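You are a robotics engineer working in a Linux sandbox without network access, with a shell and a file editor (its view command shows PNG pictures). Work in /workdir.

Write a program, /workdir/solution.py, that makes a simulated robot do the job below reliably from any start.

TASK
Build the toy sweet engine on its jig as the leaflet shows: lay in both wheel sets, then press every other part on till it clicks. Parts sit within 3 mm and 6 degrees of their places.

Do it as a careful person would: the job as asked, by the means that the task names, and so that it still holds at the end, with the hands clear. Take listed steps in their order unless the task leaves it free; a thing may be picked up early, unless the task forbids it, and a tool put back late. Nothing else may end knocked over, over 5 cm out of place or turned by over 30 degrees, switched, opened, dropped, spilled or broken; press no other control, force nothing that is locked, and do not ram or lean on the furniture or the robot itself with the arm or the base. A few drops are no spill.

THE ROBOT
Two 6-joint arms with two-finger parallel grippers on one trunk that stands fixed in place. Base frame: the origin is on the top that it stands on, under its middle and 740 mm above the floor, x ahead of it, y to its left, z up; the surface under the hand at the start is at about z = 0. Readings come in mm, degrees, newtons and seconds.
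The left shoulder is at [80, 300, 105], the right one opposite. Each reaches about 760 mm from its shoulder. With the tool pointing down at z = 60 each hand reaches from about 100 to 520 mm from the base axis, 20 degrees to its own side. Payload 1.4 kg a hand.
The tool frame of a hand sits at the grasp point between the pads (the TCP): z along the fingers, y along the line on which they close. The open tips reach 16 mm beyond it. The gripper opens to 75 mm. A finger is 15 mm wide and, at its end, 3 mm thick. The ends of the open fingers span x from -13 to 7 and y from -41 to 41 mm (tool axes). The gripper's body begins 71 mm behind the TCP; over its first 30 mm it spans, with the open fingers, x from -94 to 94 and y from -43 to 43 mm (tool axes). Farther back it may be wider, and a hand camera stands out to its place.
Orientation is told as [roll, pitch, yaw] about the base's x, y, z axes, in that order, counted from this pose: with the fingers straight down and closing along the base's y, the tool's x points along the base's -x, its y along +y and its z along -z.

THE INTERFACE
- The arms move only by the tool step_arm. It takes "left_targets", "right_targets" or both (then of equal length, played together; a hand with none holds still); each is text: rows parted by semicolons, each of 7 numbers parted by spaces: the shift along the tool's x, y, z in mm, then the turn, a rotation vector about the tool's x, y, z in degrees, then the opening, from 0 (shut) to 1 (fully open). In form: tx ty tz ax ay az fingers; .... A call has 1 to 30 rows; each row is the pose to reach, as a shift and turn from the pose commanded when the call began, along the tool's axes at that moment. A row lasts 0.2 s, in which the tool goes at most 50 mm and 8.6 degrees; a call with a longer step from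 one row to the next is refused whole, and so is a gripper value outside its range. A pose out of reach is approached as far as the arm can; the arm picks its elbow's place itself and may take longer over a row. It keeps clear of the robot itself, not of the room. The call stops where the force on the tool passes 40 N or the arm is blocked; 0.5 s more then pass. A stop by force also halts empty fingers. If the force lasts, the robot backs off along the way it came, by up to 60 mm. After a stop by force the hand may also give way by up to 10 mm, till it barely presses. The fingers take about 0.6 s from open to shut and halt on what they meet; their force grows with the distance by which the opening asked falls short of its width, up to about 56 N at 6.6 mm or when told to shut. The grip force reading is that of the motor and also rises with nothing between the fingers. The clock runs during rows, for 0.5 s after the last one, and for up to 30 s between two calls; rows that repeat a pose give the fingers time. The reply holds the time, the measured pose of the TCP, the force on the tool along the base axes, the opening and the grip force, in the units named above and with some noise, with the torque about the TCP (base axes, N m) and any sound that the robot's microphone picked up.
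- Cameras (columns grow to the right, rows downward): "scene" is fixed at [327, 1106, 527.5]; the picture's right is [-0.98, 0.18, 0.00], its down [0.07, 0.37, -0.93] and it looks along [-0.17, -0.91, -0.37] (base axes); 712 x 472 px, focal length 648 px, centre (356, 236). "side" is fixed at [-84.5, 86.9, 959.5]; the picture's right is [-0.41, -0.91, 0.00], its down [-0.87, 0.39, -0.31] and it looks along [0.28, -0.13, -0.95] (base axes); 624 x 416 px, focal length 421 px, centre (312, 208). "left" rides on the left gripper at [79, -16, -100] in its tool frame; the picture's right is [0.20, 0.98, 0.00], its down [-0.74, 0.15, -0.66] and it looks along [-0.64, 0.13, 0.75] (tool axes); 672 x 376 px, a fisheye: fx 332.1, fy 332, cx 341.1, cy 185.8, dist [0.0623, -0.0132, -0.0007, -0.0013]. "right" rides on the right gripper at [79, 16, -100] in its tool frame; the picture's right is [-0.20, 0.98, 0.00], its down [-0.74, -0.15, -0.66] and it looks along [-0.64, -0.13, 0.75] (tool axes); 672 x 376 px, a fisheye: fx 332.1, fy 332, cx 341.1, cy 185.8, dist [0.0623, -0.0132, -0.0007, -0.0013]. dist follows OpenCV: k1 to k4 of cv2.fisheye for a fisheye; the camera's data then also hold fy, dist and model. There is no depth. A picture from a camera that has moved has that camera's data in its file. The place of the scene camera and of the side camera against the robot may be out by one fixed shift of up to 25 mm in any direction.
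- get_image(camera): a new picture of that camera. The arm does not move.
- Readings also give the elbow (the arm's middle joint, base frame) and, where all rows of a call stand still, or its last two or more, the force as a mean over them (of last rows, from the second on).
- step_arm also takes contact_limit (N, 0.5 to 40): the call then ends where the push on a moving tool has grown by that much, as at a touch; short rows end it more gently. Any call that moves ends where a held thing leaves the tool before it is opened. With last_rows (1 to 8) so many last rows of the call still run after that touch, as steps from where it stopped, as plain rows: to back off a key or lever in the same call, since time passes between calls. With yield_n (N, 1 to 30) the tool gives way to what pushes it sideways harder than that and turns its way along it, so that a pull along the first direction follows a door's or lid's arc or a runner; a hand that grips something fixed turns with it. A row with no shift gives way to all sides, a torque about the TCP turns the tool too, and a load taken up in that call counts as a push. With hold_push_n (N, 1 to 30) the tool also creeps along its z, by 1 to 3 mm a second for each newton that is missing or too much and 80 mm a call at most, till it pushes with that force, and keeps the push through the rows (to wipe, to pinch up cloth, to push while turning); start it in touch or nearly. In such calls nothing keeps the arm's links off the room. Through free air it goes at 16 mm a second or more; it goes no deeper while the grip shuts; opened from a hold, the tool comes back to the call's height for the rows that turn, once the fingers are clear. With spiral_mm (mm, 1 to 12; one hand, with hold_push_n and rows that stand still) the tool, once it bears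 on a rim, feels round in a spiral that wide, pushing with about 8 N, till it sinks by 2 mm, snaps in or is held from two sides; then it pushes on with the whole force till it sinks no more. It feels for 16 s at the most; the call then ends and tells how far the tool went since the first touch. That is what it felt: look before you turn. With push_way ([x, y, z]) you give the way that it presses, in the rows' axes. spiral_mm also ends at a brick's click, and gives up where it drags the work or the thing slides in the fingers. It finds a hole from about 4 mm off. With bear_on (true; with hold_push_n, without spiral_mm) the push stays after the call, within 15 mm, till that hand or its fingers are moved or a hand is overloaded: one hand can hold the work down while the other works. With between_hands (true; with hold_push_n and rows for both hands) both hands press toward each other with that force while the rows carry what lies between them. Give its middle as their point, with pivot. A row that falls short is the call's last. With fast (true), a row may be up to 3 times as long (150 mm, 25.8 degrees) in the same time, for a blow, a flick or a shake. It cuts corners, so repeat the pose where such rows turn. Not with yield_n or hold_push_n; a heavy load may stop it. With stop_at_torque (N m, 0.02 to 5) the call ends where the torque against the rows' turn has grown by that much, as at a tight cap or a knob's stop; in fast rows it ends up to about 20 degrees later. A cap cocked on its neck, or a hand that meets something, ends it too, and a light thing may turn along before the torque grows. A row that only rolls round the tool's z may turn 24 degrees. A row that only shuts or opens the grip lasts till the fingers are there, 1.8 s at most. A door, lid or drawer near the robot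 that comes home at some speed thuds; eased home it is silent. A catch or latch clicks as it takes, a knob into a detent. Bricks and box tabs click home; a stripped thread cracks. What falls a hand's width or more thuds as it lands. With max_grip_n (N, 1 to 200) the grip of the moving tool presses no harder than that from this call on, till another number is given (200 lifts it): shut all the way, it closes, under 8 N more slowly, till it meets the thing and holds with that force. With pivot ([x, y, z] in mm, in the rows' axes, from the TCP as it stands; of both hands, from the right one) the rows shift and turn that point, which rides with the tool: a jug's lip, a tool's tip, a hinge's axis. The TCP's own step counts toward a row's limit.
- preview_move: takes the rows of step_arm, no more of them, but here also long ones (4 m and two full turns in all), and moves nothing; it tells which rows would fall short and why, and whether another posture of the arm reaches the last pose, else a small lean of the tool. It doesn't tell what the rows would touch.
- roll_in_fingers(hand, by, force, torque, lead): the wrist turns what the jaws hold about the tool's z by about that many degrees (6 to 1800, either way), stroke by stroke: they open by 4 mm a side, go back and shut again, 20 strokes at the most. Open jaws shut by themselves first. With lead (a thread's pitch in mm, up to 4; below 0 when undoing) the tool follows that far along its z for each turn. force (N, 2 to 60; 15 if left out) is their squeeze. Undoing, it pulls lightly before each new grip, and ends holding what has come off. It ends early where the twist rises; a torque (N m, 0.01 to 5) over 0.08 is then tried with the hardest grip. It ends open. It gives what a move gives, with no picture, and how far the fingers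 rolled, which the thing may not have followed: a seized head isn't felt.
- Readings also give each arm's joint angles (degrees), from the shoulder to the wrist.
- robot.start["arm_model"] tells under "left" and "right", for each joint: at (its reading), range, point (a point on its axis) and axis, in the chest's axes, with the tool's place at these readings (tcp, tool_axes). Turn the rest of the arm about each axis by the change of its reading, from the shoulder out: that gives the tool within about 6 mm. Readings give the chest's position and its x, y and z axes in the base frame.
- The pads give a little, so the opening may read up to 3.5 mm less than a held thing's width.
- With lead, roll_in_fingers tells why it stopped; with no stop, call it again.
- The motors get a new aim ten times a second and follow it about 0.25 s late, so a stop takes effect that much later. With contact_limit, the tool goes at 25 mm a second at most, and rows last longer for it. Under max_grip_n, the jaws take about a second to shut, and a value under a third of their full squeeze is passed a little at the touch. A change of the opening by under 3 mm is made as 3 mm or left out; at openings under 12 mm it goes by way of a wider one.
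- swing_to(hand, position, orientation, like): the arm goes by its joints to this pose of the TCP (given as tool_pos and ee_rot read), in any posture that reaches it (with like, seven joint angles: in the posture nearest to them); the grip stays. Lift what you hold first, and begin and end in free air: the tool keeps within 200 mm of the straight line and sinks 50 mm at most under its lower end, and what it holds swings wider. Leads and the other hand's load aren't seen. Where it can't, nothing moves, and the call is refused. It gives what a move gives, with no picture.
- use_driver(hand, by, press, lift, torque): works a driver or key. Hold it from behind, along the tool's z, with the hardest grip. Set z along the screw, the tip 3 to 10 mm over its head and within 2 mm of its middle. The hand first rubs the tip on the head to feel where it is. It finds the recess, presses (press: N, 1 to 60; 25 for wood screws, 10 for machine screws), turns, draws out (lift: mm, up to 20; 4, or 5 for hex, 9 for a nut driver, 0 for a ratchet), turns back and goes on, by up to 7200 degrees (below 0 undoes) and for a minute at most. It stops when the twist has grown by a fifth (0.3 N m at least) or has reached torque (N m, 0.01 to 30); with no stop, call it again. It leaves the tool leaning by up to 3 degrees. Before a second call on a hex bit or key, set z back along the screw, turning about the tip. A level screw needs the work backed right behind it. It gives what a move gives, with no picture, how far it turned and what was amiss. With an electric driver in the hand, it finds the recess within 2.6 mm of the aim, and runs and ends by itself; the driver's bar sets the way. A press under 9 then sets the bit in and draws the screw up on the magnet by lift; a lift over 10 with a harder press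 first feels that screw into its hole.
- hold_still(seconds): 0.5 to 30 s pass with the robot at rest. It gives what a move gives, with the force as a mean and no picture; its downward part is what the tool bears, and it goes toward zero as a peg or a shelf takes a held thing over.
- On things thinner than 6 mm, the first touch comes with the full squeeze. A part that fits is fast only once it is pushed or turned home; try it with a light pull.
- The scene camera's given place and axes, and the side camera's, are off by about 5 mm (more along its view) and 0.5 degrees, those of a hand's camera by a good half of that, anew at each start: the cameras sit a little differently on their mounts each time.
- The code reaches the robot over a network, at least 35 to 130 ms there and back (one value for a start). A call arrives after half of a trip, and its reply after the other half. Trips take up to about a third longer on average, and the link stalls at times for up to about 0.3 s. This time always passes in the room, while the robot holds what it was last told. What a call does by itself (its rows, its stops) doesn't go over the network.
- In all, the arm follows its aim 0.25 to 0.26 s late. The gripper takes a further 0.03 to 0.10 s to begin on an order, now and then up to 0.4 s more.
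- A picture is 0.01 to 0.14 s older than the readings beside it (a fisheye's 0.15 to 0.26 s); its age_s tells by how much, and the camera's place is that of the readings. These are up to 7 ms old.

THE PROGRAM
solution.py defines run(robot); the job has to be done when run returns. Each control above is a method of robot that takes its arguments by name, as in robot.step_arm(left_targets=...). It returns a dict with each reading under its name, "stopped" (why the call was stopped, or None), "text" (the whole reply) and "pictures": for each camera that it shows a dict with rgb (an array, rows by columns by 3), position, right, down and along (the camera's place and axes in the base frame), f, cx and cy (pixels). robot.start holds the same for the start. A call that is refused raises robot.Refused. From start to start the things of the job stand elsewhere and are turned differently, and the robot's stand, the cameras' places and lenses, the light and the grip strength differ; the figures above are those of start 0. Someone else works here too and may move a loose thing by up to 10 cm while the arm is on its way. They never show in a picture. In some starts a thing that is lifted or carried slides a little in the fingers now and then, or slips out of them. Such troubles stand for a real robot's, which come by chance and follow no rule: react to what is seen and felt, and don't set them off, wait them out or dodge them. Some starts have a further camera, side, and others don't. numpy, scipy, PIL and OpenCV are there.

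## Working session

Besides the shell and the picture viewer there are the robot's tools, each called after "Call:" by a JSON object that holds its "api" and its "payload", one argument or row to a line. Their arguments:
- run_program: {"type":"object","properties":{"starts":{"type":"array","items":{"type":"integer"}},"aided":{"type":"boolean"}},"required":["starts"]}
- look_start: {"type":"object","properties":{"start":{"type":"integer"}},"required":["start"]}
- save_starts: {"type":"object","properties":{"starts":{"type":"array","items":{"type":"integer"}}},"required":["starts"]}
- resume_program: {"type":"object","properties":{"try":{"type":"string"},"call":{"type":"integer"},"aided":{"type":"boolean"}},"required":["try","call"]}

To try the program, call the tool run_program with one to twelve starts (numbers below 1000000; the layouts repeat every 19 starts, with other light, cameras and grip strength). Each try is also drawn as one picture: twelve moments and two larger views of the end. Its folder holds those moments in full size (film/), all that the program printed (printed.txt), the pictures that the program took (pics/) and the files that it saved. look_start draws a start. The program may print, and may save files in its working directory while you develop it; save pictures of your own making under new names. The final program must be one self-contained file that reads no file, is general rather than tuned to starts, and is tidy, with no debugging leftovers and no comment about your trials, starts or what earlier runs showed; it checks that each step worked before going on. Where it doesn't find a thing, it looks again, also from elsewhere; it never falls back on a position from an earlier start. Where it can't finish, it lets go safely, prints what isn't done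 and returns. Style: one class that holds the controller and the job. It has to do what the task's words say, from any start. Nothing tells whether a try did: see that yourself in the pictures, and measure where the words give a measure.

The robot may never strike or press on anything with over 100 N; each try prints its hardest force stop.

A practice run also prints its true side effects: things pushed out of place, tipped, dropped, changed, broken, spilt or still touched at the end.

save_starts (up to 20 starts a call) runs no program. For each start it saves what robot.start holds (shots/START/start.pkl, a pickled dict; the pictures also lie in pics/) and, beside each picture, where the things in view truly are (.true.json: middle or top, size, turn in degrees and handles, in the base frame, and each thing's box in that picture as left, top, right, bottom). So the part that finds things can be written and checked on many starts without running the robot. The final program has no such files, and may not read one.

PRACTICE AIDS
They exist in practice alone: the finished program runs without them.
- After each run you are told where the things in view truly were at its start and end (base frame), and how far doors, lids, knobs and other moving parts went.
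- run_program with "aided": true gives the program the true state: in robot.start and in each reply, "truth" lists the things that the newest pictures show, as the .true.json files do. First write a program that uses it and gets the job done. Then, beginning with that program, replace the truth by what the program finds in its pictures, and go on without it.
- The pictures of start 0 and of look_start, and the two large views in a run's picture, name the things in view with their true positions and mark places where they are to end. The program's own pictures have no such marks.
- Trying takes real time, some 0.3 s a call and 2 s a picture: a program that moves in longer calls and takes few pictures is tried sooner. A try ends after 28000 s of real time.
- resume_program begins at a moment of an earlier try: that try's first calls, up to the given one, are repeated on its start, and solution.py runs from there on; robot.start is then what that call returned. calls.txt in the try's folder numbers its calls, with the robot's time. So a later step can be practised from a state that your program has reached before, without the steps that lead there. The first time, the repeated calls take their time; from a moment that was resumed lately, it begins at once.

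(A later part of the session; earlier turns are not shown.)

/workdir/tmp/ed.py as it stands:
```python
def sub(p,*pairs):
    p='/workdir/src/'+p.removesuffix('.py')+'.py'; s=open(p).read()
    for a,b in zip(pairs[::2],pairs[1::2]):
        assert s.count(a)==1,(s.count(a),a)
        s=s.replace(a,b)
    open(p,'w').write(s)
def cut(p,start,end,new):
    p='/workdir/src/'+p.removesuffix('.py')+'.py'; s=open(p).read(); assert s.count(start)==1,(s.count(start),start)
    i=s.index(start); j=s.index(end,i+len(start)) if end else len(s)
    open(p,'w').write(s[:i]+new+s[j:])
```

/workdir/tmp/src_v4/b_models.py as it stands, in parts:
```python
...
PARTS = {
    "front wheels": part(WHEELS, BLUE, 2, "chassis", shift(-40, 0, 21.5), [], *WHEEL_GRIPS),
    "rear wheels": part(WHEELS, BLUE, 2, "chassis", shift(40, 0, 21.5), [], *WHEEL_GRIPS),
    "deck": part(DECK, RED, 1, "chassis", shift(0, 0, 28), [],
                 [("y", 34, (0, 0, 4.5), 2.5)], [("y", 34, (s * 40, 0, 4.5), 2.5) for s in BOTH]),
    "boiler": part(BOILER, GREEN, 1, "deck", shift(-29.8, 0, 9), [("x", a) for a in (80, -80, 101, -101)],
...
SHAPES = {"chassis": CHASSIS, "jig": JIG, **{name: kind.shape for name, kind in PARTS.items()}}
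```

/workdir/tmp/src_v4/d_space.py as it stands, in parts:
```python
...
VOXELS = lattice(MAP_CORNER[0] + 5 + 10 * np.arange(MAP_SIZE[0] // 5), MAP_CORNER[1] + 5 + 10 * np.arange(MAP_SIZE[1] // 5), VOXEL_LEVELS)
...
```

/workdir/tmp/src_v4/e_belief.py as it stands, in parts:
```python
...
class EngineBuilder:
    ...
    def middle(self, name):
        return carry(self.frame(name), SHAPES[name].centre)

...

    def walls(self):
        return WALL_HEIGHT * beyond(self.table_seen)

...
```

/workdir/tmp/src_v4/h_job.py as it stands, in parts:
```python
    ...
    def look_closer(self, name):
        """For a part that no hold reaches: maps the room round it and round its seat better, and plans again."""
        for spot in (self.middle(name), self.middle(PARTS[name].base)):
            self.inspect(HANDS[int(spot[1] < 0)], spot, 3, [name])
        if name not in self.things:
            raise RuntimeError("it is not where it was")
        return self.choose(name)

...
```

View /workdir/tmp/a.png

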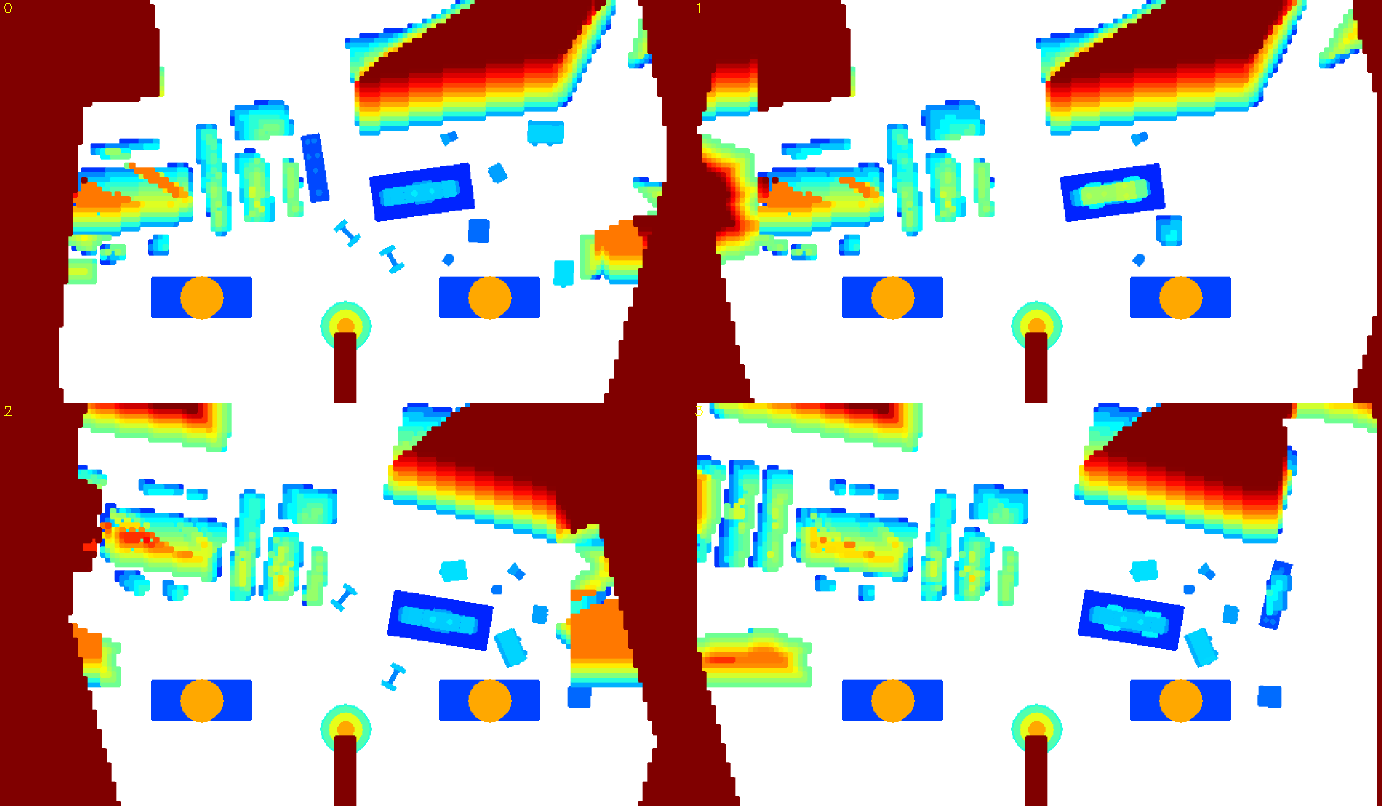

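```bash
cd /workdir/tmp && cat > p.py <<'E'
from ed import *
sub('h_job','''        for spot in (self.middle(name), self.middle(PARTS[name].base)):
''','''        self.acquit(name)
        for spot in (self.middle(name), self.middle(PARTS[name].base)):
''')
sub('e_belief','''    def walls(self):''','''    def acquit(self, name):
        """Forgets what spoke for an obstacle at a part; that may have been the part, before it was recognised."""
        self.votes[2, norm(VOXELS - self.middle(name), axis=1) < SHAPES[name].radius + 30] = False

    def walls(self):''')
E
python3 p.py; cd ..
f(){ sed 's/| new \[\]//; s/jig:[^ ]* //; s/front:[^ ]* //; s/rear :[^ ]* //; s/chass:[^ ]* //; s/  */ /g' | cut -c1-150; }
for a in "5 251" "11 270" "17 716" "18 764" "18 799" "7 144"; do set -- $a; echo "--- $a"; grep -B7 -A1 "MISHAP #$2" runs/021_start$1/printed.txt | f; done; echo; awk '/checkpoint seat deck/{c++} /SEATED/{if(c)c++} c==1' runs/021_start12/printed.txt | grep -E 'READY|pressed' | f; awk '/checkpoint seat cab/{c++} /SEATED/{if(c)c++} c==1' runs/021_start13/printed.txt | grep -E 'READY|pressed' | f;  awk '/checkpoint seat deck/{c++} /SEATED/{if(c)c++} c==1' runs/020_start14/printed.txt | grep -E 'READY|pressed' | f
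```

```text
--- 5 251
 look 66 #240 r 0.6s boile:0.75 chimn:0.94(0.5) deck:0.73(0.2) bunke:0.94 dome:0.00(0.0) 
 look 67 #242 r 0.4s boile:0.76 chimn:0.91(0.5) deck:0.78(0.1) bunke:0.94 dome:0.00(0.0) 
 settle [-0.67 -1.88 -1.29 -0.37 0.09 0.13] -> [ 0.27 -0.11 -0.89 -0. -0.07 -0.81] in 1
 look 68 #245 r 0.3s boile:0.71 chimn:0.83 deck:0.00(0.0) bunke:0.00(0.0) dome:0.00(0.0) 
 settle [-0.73 -0.44 -2.12 -0.15 0.27 -0.09] -> [-0.01 0.12 0.36 0.2 -0.11 0.5 ] in 2
 look 69 #249 r 0.5s boile:0.70 chimn:0.82 deck:0.37(0.0) bunke:0.00(0.0) dome:0.00(0.0) 
 look 70 #251 r 0.7s boile:0.08 chimn:0.90 deck:0.83(0.2) bunke:0.94 dome:0.00(0.0) 
 MISHAP #251 boiler: it has shifted in the fingers
 TRUE sweet-filled boiler [282.0, -83.0, 24.0] -16.0 101
--- 11 270
 look 73 #255 l 0.4s chimn:0.00(0.0) boile:0.67 
 look 74 #257 l 0.1s dome:1.00(0.1) boile:0.74 
 settle [ 2.76 1.31 -0.63 0.28 -0.12 0.26] -> [-0.5 0.25 -0.21 -0.22 -0.2 -0.14] in 1
 look 75 #260 l 0.1s boile:0.67 
 settle [ -1.94 2.96 -25.07 2.14 0.02 0.13] -> [-2.52 0.43 0.52 -0.09 -2.67 1.17] in 6
 look 76 #268 l 0.2s boile:0.25 
 look 77 #270 l 0.3s dome:0.91(0.2) boile:0.41 
 MISHAP #270 boiler: it has shifted in the fingers
 TRUE sweet-filled boiler [9.0, -143.0, 43.0] 139.0 80
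--- 17 716
 settle [-0.1 0.64 -1.44 -0.06 0.26 0.18] -> [-0.31 0.65 1.38 0.18 -0.05 -0.99] in 6
 look 186 #709 l 0.1s dome:0.81 
 look 187 #711 l 0.1s dome:0.85 
 #711 in hand [-0.88 0.05 -1.12 0.29 0.12 0.96] gap 13.9 29.5
== checkpoint seat dome call 711 real 994s
 look 188 #714 l 0.5s boile:0.72 roof:0.90(0.3) chimn:0.80 deck:0.53(0.1) cab:0.41(0.1) dome:0.58 bunke:0.00(0.0) 
 look 189 #716 l 0.8s boile:0.73 roof:0.89(0.4) chimn:0.80 deck:0.61(0.1) cab:0.42(0.1) dome:0.39 bunke:0.00(0.0) 
 MISHAP #716 dome: it has shifted in the fingers
 TRUE steam dome [228.0, 55.0, 98.0] -95.0 1
--- 18 764
 look 198 #755 l 0.5s boile:0.76 cab:0.43(0.1) roof:0.93(0.4) dome:0.43 deck:0.70(0.1) bunke:0.00(0.0) chimn:0.80 
 settle [ 0.01 1.31 -0.03 -0.86 -0.87 0.13] -> [-0.22 0.19 -0.02 -1.15 -0.54 1.5 ] in 2
 look 199 #758 l 0.6s boile:0.75 cab:0.52(0.1) roof:0.90(0.4) dome:0.45 deck:0.59(0.1) bunke:0.00(0.0) chimn:0.85 
 settle [-0.31 0.27 -0.02 -1.14 -0.54 1.49] -> [ 0.22 -0.01 -0.01 -1.09 -0.67 1.08] in 2
 look 200 #761 l 0.6s boile:0.74 cab:0.51(0.1) roof:0.89(0.4) dome:0.47 deck:0.64(0.1) bunke:0.00(0.0) chimn:0.84 
 settle [ 0.04 0.34 -0.02 -1.16 -0.73 1. ] -> [ 0.2 -0.14 -0.01 -1.08 -0.58 1.44] in 2
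 look 201 #764 l 0.8s boile:0.74 cab:0.55(0.1) roof:0.89(0.4) dome:0.41 deck:0.58(0.1) bunke:0.00(0.0) chimn:0.85 
 MISHAP #764 dome: it has shifted in the fingers
 TRUE steam dome [252.0, 67.0, 96.0] -120.0 0
--- 18 799
 look 207 #791 l 0.1s dome:0.92 
 #791 in hand [ 0.83 -0.12 0.41 0.14 -0.05 0.58] gap 13.9 28.1
== checkpoint seat dome call 791 real 1033s
 look 208 #794 l 0.5s boile:0.76 cab:0.51(0.1) roof:0.89(0.3) dome:0.66 deck:0.63(0.1) bunke:0.00(0.0) chimn:0.85 
 look 209 #796 l 0.5s boile:0.75(0.5) cab:0.56(0.1) roof:0.90(0.4) dome:0.61 deck:0.57(0.1) bunke:0.00(0.0) chimn:0.79 
 settle [-2.88 3.46 -2.01 -0.36 -0.11 -0.02] -> [ 0.05 0.27 -0.02 -1.15 -0.72 0.89] in 2
 look 210 #799 l 0.8s boile:0.76 cab:0.50(0.1) roof:0.90(0.4) dome:0.42 deck:0.70(0.1) bunke:0.00(0.0) chimn:0.85 
 MISHAP #799 dome: it has shifted in the fingers
 TRUE steam dome [252.0, 66.0, 96.0] -119.0 1
--- 7 144
 #128 preview: left hand would fall short: row 18, 19, 20, 21, 22, 23 (row 18: the arm would meet the robot's body; short by 31.0 mm and 1.0 degrees; 
 #129 preview: left hand would fall short: row 18, 19, 20, 21, 22, 23 (row 18: the arm would meet the robot's body; short by 31.0 mm and 1.0 degrees; 
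 PLAN rear wheels face 0 0.2s ('right', 'w', 49, 'tilt 25', 'pick tilt 25', 'to face', None, array([259., 65., 22.]), 'cost 3.6')
 look 35 #138 r 0.2s chimn:0.81(0.5) 
 look 36 #140 r 0.1s dome:0.73 chimn:0.74(0.2) 
 look 37 #142 r 0.2s dome:0.68 chimn:0.73(0.0) 
 #143 {'right hand out of reach, approached as far as the arm can': 'row 1 (row 1: the arm would meet the other arm; short by 18.0 mm and 2.0 degrees)
 MISHAP #144 rear wheels: the arm is held up
 TRUE wheel set [162.0, 235.0, 14.0] -106.0 11

 #183 deck READY off [-0.75 0.27 11.66 -0.09 0.4 -0.52] F [0.2, 1.7, -1.1] gap 33.2 aim-q [ 0.06 -0.23 -0.04 0. -0.08 0.11]
 #187 deck pressed 8 off [-0.05 2.66 6.27 0.4 -0.55 -0.62] F [-3.3, -4.6, 11.3] gap 33.2 aim-q [-0.01 3.98 1.41 -2.34 -1.09 -0.1 ]
 #206 deck READY off [-0.75 0.09 7.29 0.22 0.25 -0.21] F [1.8, 2.5, -0.1] gap 33.2 aim-q [ 0.02 -0.21 -0.01 -0.06 -0.07 -0.02]
 #209 deck pressed 8 off [-0.35 -0.19 5.39 0.04 -0.17 -0.23] F [-2.3, -3.3, 8.3] gap 33.2 aim-q [ 0.02 3.13 1.02 -1.92 -0.21 -0.04]
 #226 deck READY off [ 1.22 0.12 8.66 0.13 -0.25 0.34] F [0.7, 1.7, -0.7] gap 33.2 aim-q [-0.09 -0.18 -0.12 0. -0.16 0.08]
 #229 deck pressed 8 off [ 1.17 -0.1 6.2 -0.06 -0.72 0.32] F [-0.8, -1.9, 8.8] gap 33.2 aim-q [-0.12 3.18 1.11 -2.02 -0.24 -0.05]
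 #248 deck READY off [-1.93 -0.02 7.39 -0.02 -0.03 -0.05] F [0.0, 0.9, -0.1] gap 33.2 aim-q [ 0.05 -0.16 -0.09 0.16 -0.07 -0.25]
 #252 deck pressed 8 off [-1.52 0.24 6.52 0.02 -0.38 -0.13] F [-2.6, -4.7, 11.3] gap 33.2 aim-q [-0.05 3.99 1.42 -2.79 -0.47 -0.15]
 #271 deck READY off [-1.05 -0.82 7.36 -0.01 -0.06 0.57] F [2.5, 2.6, 0.8] gap 33.2 aim-q [ 0.06 -0.26 0.11 0.02 -0.09 0.17]
 #275 deck pressed 8 off [-0.21 -0.9 1.62 -0.22 -0.93 0.45] F [0.0, -0.3, 9.3] gap 33.0 aim-q [-0.07 3.32 1.29 -2.72 -0.43 -0.18]
 #278 deck pressed 35 off [ 0.35 -1.28 0.7 -0.3 -1.28 0.51] F [-1.3, -3.3, 18.5] gap 33.2 aim-q [-0.04 5.18 2.65 -5.62 -0.72 -0.26]
 #436 cab READY off [ 0.72 0.01 10.71 -0.3 -1.05 -0.46] F [0.3, -1.1, -0.3] gap 31.2 aim-q [ 0.14 -0.1 -0.29 0.03 0.21 -0.16]
 #439 cab pressed 8 off [ 0.84 -0.5 6.18 -1.95 -1.34 -0.43] F [-3.0, -1.5, 11.2] gap 31.2 aim-q [ 0.05 2.4 1.44 -0.92 1.4 0.08]
 #458 cab READY off [ 0.47 -0.37 10. -0.21 -0.38 -0.07] F [-0.4, -0.6, -0.2] gap 31.2 aim-q [ 0.17 -0.05 -0.38 0.07 0.2 0.15]
 #461 cab pressed 8 off [ 0.36 -0.41 5.27 -1.69 -0.68 0.01] F [-4.1, -2.2, 9.5] gap 31.2 aim-q [ 0.02 2.29 1.36 -0.68 1.42 0.06]
 #480 cab READY off [-1.43 -0.05 9.82 0.11 -0.5 1.31] F [1.3, -1.2, -0.5] gap 31.2 aim-q [-0. -0.07 -0.31 0.05 0.19 0.05]
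 #483 cab pressed 8 off [-1.47 -0.36 6.17 -1.26 -0.7 1.33] F [-4.5, -3.4, 11.0] gap 31.2 aim-q [ 0.12 2.49 1.36 -0.75 1.49 0.05]
 #502 cab READY off [ 2.07 0.63 11.91 0.19 -0.36 0.35] F [0.6, 0.0, -0.5] gap 31.2 aim-q [ 0.15 -0.08 -0.26 0.01 0.1 -0.18]
 #504 cab pressed 8 off [ 2.48 -0.73 6.12 -1.76 -0.68 0.44] F [-3.4, -0.7, 8.1] gap 31.2 aim-q [ 0.1 2.06 0.86 -0.76 0.79 0.11]
 #523 cab READY off [ 0.47 1.03 9.92 -0.19 -0.29 -0.19] F [0.2, 0.7, -1.4] gap 31.2 aim-q [ 0.23 -0.07 -0.28 0.03 0.19 0.08]
 #526 cab pressed 8 off [ 1.81 -0.68 1.09 -2.5 -0.92 -0.23] F [-1.0, -0.5, 10.1] gap 31.2 aim-q [ 0.09 1.64 1.12 -0.6 1.24 0.02]
 #530 cab pressed 35 off [ 0.45 -0.45 0.47 -2.66 -0.66 -0.13] F [-1.8, -1.8, 18.3] gap 31.2 aim-q [-0.06 3.21 3.13 -1.48 4.07 0.3 ]
 #217 deck READY off [-1.45 0.75 11.36 0.43 0.38 -0.83] F [-0.5, 1.0, 0.1] gap 33.2 aim-q [-0. -0.2 -0.36 0.23 -0.03 -0.24]
 #220 deck pressed 8 off [-0.44 1.65 5.97 0.5 -0.42 -0.74] F [-0.1, -0.3, 9.2] gap 33.2 aim-q [ 0.12 2.66 1.74 -2.29 -0.31 0.14]
 #236 deck READY off [-0.54 0.36 8.89 0.1 0.07 -0.25] F [0.1, -0.5, -1.0] gap 33.2 aim-q [-0. -0.27 -0.39 0.16 0. 0.07]
 #239 deck pressed 8 off [ 0.29 -1.43 5.09 -0.51 -0.34 -0.28] F [-1.3, -2.0, 9.3] gap 33.2 aim-q [ 0.05 2.64 1.61 -2.37 0.42 0.08]
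 #258 deck READY off [ 0.17 0.45 11.59 0.21 0.19 0.2 ] F [0.9, 0.6, -0.2] gap 33.2 aim-q [ 0.02 -0.24 -0.3 0.16 0.04 -0.09]
 #261 deck pressed 8 off [ 1.5 -1.01 5.57 -0.47 -0.64 0.33] F [-0.1, -0.8, 9.5] gap 33.2 aim-q [ 0.1 2.65 1.65 -2.42 0.32 0.22]
 #280 deck READY off [-2.65 0.6 10.08 0.13 0.26 -0.62] F [0.9, -0.2, -1.0] gap 33.2 aim-q [-0.01 -0.32 -0.17 0.03 0. -0.06]
 #283 deck pressed 8 off [-1.71 -0.59 5.86 -0.35 -0.25 -0.56] F [1.2, 0.3, 9.7] gap 33.2 aim-q [ 0.05 2.72 1.65 -2.37 0.26 0.15]
 #297 deck READY off [-1.45 -0.56 10.95 0.16 0.34 0.63] F [0.4, 0.6, -1.3] gap 33.2 aim-q [-0.19 -0.28 -0.25 0.12 -0.04 0.11]
 #300 deck pressed 8 off [ 0.22 -2.31 3.73 -0.59 -0.57 0.66] F [-0.4, 0.4, 9.6] gap 33.2 aim-q [ 0.01 2.49 1.48 -2.26 0.35 0.15]
 #301 deck pressed 35 off [ 1.02 -2.6 0.15 -0.61 -0.62 0.63] F [-0.8, -0.4, 11.0] gap 33.2 aim-q [-0.02 2.84 1.67 -2.81 0.35 0.12]
```

```bash
cd /workdir && ls && cat mk.sh && wc -l src/*
```

```text
core.py
geo.py
lib0.py
mk.sh
models.py
pics
runs
shots
solution.py
src
start0
tmp
#!/bin/sh
cd /workdir; cat src/[a-h]_*.py > core.py; cat core.py src/dev.py $1 > solution.py; python3 -c "import ast;ast.parse(open('solution.py').read())"
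   174 src/a_geometry.py
   154 src/b_models.py
   274 src/c_vision.py
    95 src/d_space.py
   151 src/dev.py
   389 src/e_belief.py
   157 src/f_motion.py
   186 src/g_plan.py
   311 src/h_job.py
  1891 total
```

```bash
cd /workdir && cat src/h_job.py
```

```text
    # ------------------------------------------------------------ handling

    def in_hand(self, move):
        return inv(self.tool(move.hand)) @ self.frame(move.name)

    def above(self, hand, tool, height):
        return raised(self.joints_for(hand, tool), np.array(float(height)))

    def swung(self, hand, tool, low, high):
        """A pose of the tool, raised by the shoulder alone to about the hand's present height."""
        q, height = self.joints_for(hand, tool), np.clip(self.tool(hand)[2, 3] - tool[2, 3], low, high)
        return tool @ inv(forward(q)) @ forward(q - shoulder_step(q, height))

    def approach(self, hand, tool, height):
        """Travels to a height over a pose of the tool."""
        self.park(OTHER[hand])
        if not self.travel(hand, self.above(hand, tool, height), then=[self.joints_for(hand, tool)]):
            raise self.setback(hand, tool, 20, "the way there is barred")

    def lower(self, hand, tool, height):
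        """Goes straight down, or up, to a height over a pose of the tool."""
        start = self.tool(hand)[2, 3] - tool[2, 3]
        if not self.glide(hand, [self.above(hand, tool, h) for h in np.linspace(start, height, 4)], 6):
            raise self.setback(hand, tool, 6, "the arm is held up")

    def lift(self, hand, height):
        q = self.arms[hand].q
        self.glide(hand, [raised(q, np.array(h)) for h in np.linspace(0, height, 4)[1:]], 8)

    def sink(self, hand, depth):
        """Lowers the tool with the shoulder alone, which leaves the other joints as they are."""
        arm = self.arms[hand]
        aim = arm.q + self.drag(hand, arm.q, np.eye(6)[1]) + shoulder_step(arm.q, depth)
        self.send(hand, list(np.linspace(arm.aim, aim, 7)[1:]))

    def press(self, hand, force, depth):
        """Pushes harder step by step, till something clicks or the force or the depth is reached.
        The push has to be upright, or it would tip the engine over."""
        arm, clicks, bottom = self.arms[hand], self.clicks, self.tool(hand)[2, 3] - depth
        for _ in range(force // PRESSING_STEP + 1):
            if self.clicks > clicks or arm.force[2] > force or self.tool(hand)[2, 3] < bottom:
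                break
            if not self.send(hand, [arm.aim + share * PRESSING_STEP * push_lead(arm.q) for share in (0.5, 1, 1)]):
                break

    def confirm(self, move, planned, search=False):
        """Makes sure that the part to be taken still lies where the plan has it."""
        name = move.name
        view = self.look(move.hand, *([name], planned[:3, 3]) if search else ())
        if name not in self.things or self.things[name].doubts or (search and not self.shows(view, name)):
            self.lose(name, planned[:3, 3])
            raise self.setback(move.hand, planned, 1.5, "it is not where it was")
        turns = symmetries(PARTS[name], self.frame(name))
        apart = untwist(inv(planned) @ self.frame(name) @ turns @ move.hold.pose)
        nearest = norm(apart[:, 3:], axis=1).argmin()
        self.things[name].rest = self.things[name].rest @ turns[nearest]
        if norm(apart[nearest, :3]) > 10 or norm(apart[nearest, 3:]) > 10:
            raise RuntimeError("it lies otherwise than planned")

    def watch(self, move):
        """Looks at the held part, which may have slid in the fingers or out of them."""
        name, arm = move.name, self.arms[move.hand]
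        if arm.gap < 4:
            raise RuntimeError("it has left the fingers")
        self.loosen(name, 0.3 * np.array(IN_THE_FINGERS))
        self.look(move.hand)
        if self.things[name].doubts or abs(arm.gap + 1 - move.hold.width) > 4:
            raise RuntimeError("it has shifted in the fingers")

    def take(self, move):
        """Picks a part up from the table."""
        name, hand, hold, arm = move.name, move.hand, move.hold, self.arms[move.hand]

        def grasp(height=0.0):
            return shift(z=height) @ self.frame(name) @ hold.pose

        planned = grasp()
        depth = carry(self.frame(name), SHAPES[name].corners)[:, 2].max() - carry(planned, hand_points(hold.gap)[0])[:, 2].min()
        arm.opening = hold.gap / 75
        self.approach(hand, planned, depth + 20)
        self.confirm(move, planned, search=True)
        self.lower(hand, grasp(), depth + 4)
        self.confirm(move, planned)
        self.settle(hand, lambda: grasp(depth + 4), (1, 1, 0.2, 0.3, 0.3, 0.3), (hold.gap - hold.width) / 5)
        self.lower(hand, grasp(), 1)
        self.confirm(move, planned)
        self.settle(hand, grasp, (1, 1, 1, 0.3, 0.3, 0.3), 1.2)
        if norm(self.tool(hand)[:3, 3] - grasp()[:3, 3]) > 3.5:
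            raise self.setback(hand, planned, 3, "the fingers do not get round it")
        move.origin = Record(**vars(move) | dict(face=self.things[name].face, pose=self.frame(name)))
        self.set_gap(hand, 0, max_grip_n=GRIP)
        self.loosen(name, NUDGED)
        if abs(arm.gap + 1 - hold.width) > 4:
            self.set_gap(hand, hold.gap)
            raise self.setback(hand, planned, 3, "the fingers missed it")
        self.look(hand, fingers=True)
        self.hand_over(name, hand, IN_THE_FINGERS)
        self.lift(hand, 30)
        self.watch(move)

    def release(self, move, parent, local, spread):
        """Lets go of the part, which now rests on something, and rises clear of it."""
        hand, name = move.hand, move.name
        self.relax(hand)
        self.set_gap(hand, move.hold.gap)
        self.place(name, parent, local, spread, move.face or 0)
        self.lift(hand, carry(self.frame(name), SHAPES[name].corners)[:, 2].max() - self.tool(hand)[2, 3] + 40)

    def put(self, move, careful=True):
        """Sets the held part down on the table; with care, that makes up for how it has come to lie in the fingers."""
        name, hand, kind = move.name, move.hand, PARTS[move.name]

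        def target():
            return move.pose @ (inv(self.in_hand(move)) if careful else move.hold.pose)

        self.approach(hand, target(), 25)
        if careful:
            self.watch(move)
            self.look(hand, around=move.pose[:3, 3])
            careful = self.fits_in(move, target()) or norm(untwist(self.in_hand(move) @ move.hold.pose)) > 6
            if not self.fits_in(move, target()):
                raise self.setback(hand, target(), 3, "there is no room to set it down")
        self.lower(hand, target(), 4)
        self.settle(hand, lambda: self.swung(hand, target(), 2, 6), (0.2, 0.2, 0.5, 1, 1, 0.3), 1.2)
        self.sink(hand, carry(self.frame(name), kind.shape.corners)[:, 2].min() + 4)
        resting = self.frame(name) @ inv(setting_down(kind, kind.faces[move.face], move.hold).pose)
        resting = shift(*resting[:2, 3]) @ turn("z", untwist(resting)[5]) @ kind.faces[move.face]
        self.release(move, None, resting, NUDGED)
        self.look(hand, [name], resting[:3, 3])

    def fits_in(self, move, tool):
        """Whether the hand and what it holds have room at a pose over the table."""
        space, (fingers, body) = self.free_space(), hand_points(move.hold.gap)
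        points = np.vstack([fingers, body, carry(self.in_hand(move), SHAPES[move.name].points[::10])])
        return crowding(space, tool[None], points, FINGER_MARGINS)[0] < 1000 and carry(tool, body)[:, 2].min() > 3

    def seat(self, move):
        """Lays a wheel set into its slots, or presses another part onto its pegs till it clicks."""
        name, hand, kind = move.name, move.hand, PARTS[move.name]
        local = min(kind.seat @ symmetries(kind, np.eye(4)), key=lambda pose: norm((self.frame(kind.base) @ pose - move.pose)[:3, :3]))
        wheels = kind.shape is WHEELS
        entry, clicks = SLOT_DEPTH if wheels else PEG_HEIGHT, self.clicks

        def target(height, beside=(0, 0)):
            tool = self.frame(kind.base) @ shift(z=height) @ local @ inv(self.in_hand(move))
            return shift(*tool[:2, :2] @ beside) @ tool

        def standing():
            return (inv(self.frame(kind.base) @ local) @ self.frame(name))[2, 3]

        def astray():
            return norm((inv(self.frame(kind.base) @ local) @ self.frame(name))[:2, 3])

        self.approach(hand, shift(*self.frame(kind.base)[:2, 0] * FROM_BEHIND.get(name, 0)) @ target(0), entry + 18)
        for beside in SEARCH:
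            self.watch(move)
            self.lower(hand, target(0, beside), entry + 4.5)
            for _ in range(5):
                self.watch(move)
                if not self.settle(hand, lambda: self.swung(hand, target(entry - 0.5, beside), 2.5, 5.5),
                                   (1, 1, 0.5, 0.4, 0.4, 0.4 if kind.order < 3 else 0.05), 0.8 if wheels else 0.42, 2):
                    break
            if astray() > 3.5 + norm(beside):
                break
            self.sink(hand, standing() + (2 if wheels else 0))
            self.press(hand, 2 if wheels else PROBING_FORCE, standing() + 4)
            if not wheels and self.clicks == clicks and standing() < entry - 2 and astray() < 3:
                self.press(hand, PRESSING_FORCE, standing() + 4)
            self.loosen("chassis", JOSTLED)
            if wheels:
                self.watch(move)
            if standing() < 1.5 if wheels else self.clicks > clicks:
                self.release(move, kind.base, local, IN_THE_SLOTS if wheels else SEATED)
                return
            self.relax(hand)
            self.lift(hand, entry + 8 - standing())
        raise self.setback(hand, target(0), 6, "it does not go home")

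    def shove(self, name):
        """Pushes a part that no hold reaches along the table."""
        height = carry(self.frame(name), SHAPES[name].corners)[:, 2].max() + 10
        for hand, start, end in self.shoves(name)[:300]:
            if self.reaches(hand, start, 3, 5) and self.reaches(hand, end, 3, 5):
                break
        else:
            raise RuntimeError("no hand can get at it")
        self.approach(hand, start, height)
        try:
            self.look(hand)
            self.settle(hand, lambda: shift(z=height) @ start, (1, 1, 0.2, 0.2, 0.2, 0.2), 2)
            self.lower(hand, start, 0)
            self.glide(hand, [self.joints_for(hand, tool) for tool in np.linspace(start, end, 6)[1:]], 3)
        finally:
            self.lose(name, end[:3, 3])
            self.lift(hand, height + 30)

    def verify(self, hand, name):
        """Makes sure by sight that a part has stayed on its seat."""
        self.things[name].doubts = int(not self.shows(self.look(hand), name))
        if self.things[name].doubts:
            views = self.inspect(hand, self.middle(name), 3, until=lambda view: self.shows(view, name))
            if not any(self.shows(view, name) for view in views):
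                self.lose(name, self.middle(name))
                raise RuntimeError("it has not stayed on its seat")
            self.things[name].doubts = 0

    def let_go(self, move):
        """After a mishap: rises clear, and takes a part that is still held back to where it lay."""
        hand, arm = move.hand, self.arms[move.hand]
        for attempt in range(4):
            if self.held(hand) and (arm.gap < 4 or attempt == 3):
                self.set_gap(hand, move.hold.gap)
                self.lose(move.name, self.tool(hand)[:3, 3])
            self.relax(hand)
            if self.tool(hand)[2, 3] < 70 or (self.held(hand) and not attempt):
                self.lift(hand, max(25, 80 - self.tool(hand)[2, 3]))
            if not self.held(hand):
                return
            with suppress(RuntimeError, self.robot.Refused):
                self.put(move.origin, careful=False)

    # ------------------------------------------------------------ the job

    def begin(self):
        """Calibrates the cameras against the fingers, surveys the table and calibrates the arms at the jig."""
        for hand in HANDS:
            self.look(hand, fingers=True)
            self.glide(hand, [raised(self.arms[hand].q, np.array(50.0), 90), PARKED[hand]])
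        sweeps = self.survey()
        self.map_table(sweeps)
        if "jig" not in self.things:
            self.find("jig")
        for hand in HANDS[::-1]:
            self.inspect(hand, self.middle("chassis"), 3)
        self.map_table(sweeps)

    def find(self, name):
        """Searches for a thing round its last place, then all over the table, at last from close by."""
        def found(_=None):
            return name in self.things

        places = [self.middle(name) * (1, 1, 0)] if found() else []
        self.things.pop(name, None)
        for place in places:
            self.inspect(HANDS[int(place[1] < 0)], place, 3, [name], 240, found)
        if not found():
            self.survey()
        for place in lattice((120, 260, 400), np.arange(-480, 301, 130), [0]):
            if found():
                return
            self.inspect(HANDS[int(place[1] < 0)], place, 1, [name], 240)
        if not found():
            raise RuntimeError("it is nowhere to be seen")

    def look_closer(self, name):
        """For a part that no hold reaches: maps the room round it and round its seat better, and plans again."""
        self.acquit(name)
        for spot in (self.middle(name), self.middle(PARTS[name].base)):
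            self.inspect(HANDS[int(spot[1] < 0)], spot, 3, [name])
        if name not in self.things:
            raise RuntimeError("it is not where it was")
        return self.choose(name)

    def missing(self):
        """The parts that are not yet on the engine, in the leaflet's order."""
        return [name for name, kind in PARTS.items() if name not in self.things or self.things[name].parent != kind.base]

    def advance(self, name):
        """Takes a part one move nearer to its seat."""
        if name not in self.things or self.things[name].doubts:
            self.find(name)
        move = self.choose(name) or self.look_closer(name)
        if move is None:
            self.shove(name)
            return
        try:
            self.take(move)
            if move.face is None:
                self.seat(move)
                self.verify(move.hand, name)
            else:
                self.put(move)
        except (RuntimeError, self.robot.Refused):
            self.let_go(move)
            raise

    def assemble(self):
        """Fits the parts in their order, with a limited number of moves for each."""
        moves = dict.fromkeys(PARTS, 0)
        while self.missing() and moves[self.missing()[0]] < 12:
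            name = self.missing()[0]
            moves[name] += 1
            try:
                self.advance(name)
            except (RuntimeError, self.robot.Refused) as trouble:
                print(f"{name}: {trouble}")

    def build(self):
        try:
            self.begin()
            self.assemble()
        except (RuntimeError, self.robot.Refused) as trouble:
            print(f"Giving up: {trouble}")
        for hand in HANDS:
            with suppress(self.robot.Refused):
                self.park(hand)
        print("Not fitted: " + ", ".join(self.missing()) if self.missing() else "The engine is built.")


def run(robot):
    EngineBuilder(robot).build()
```

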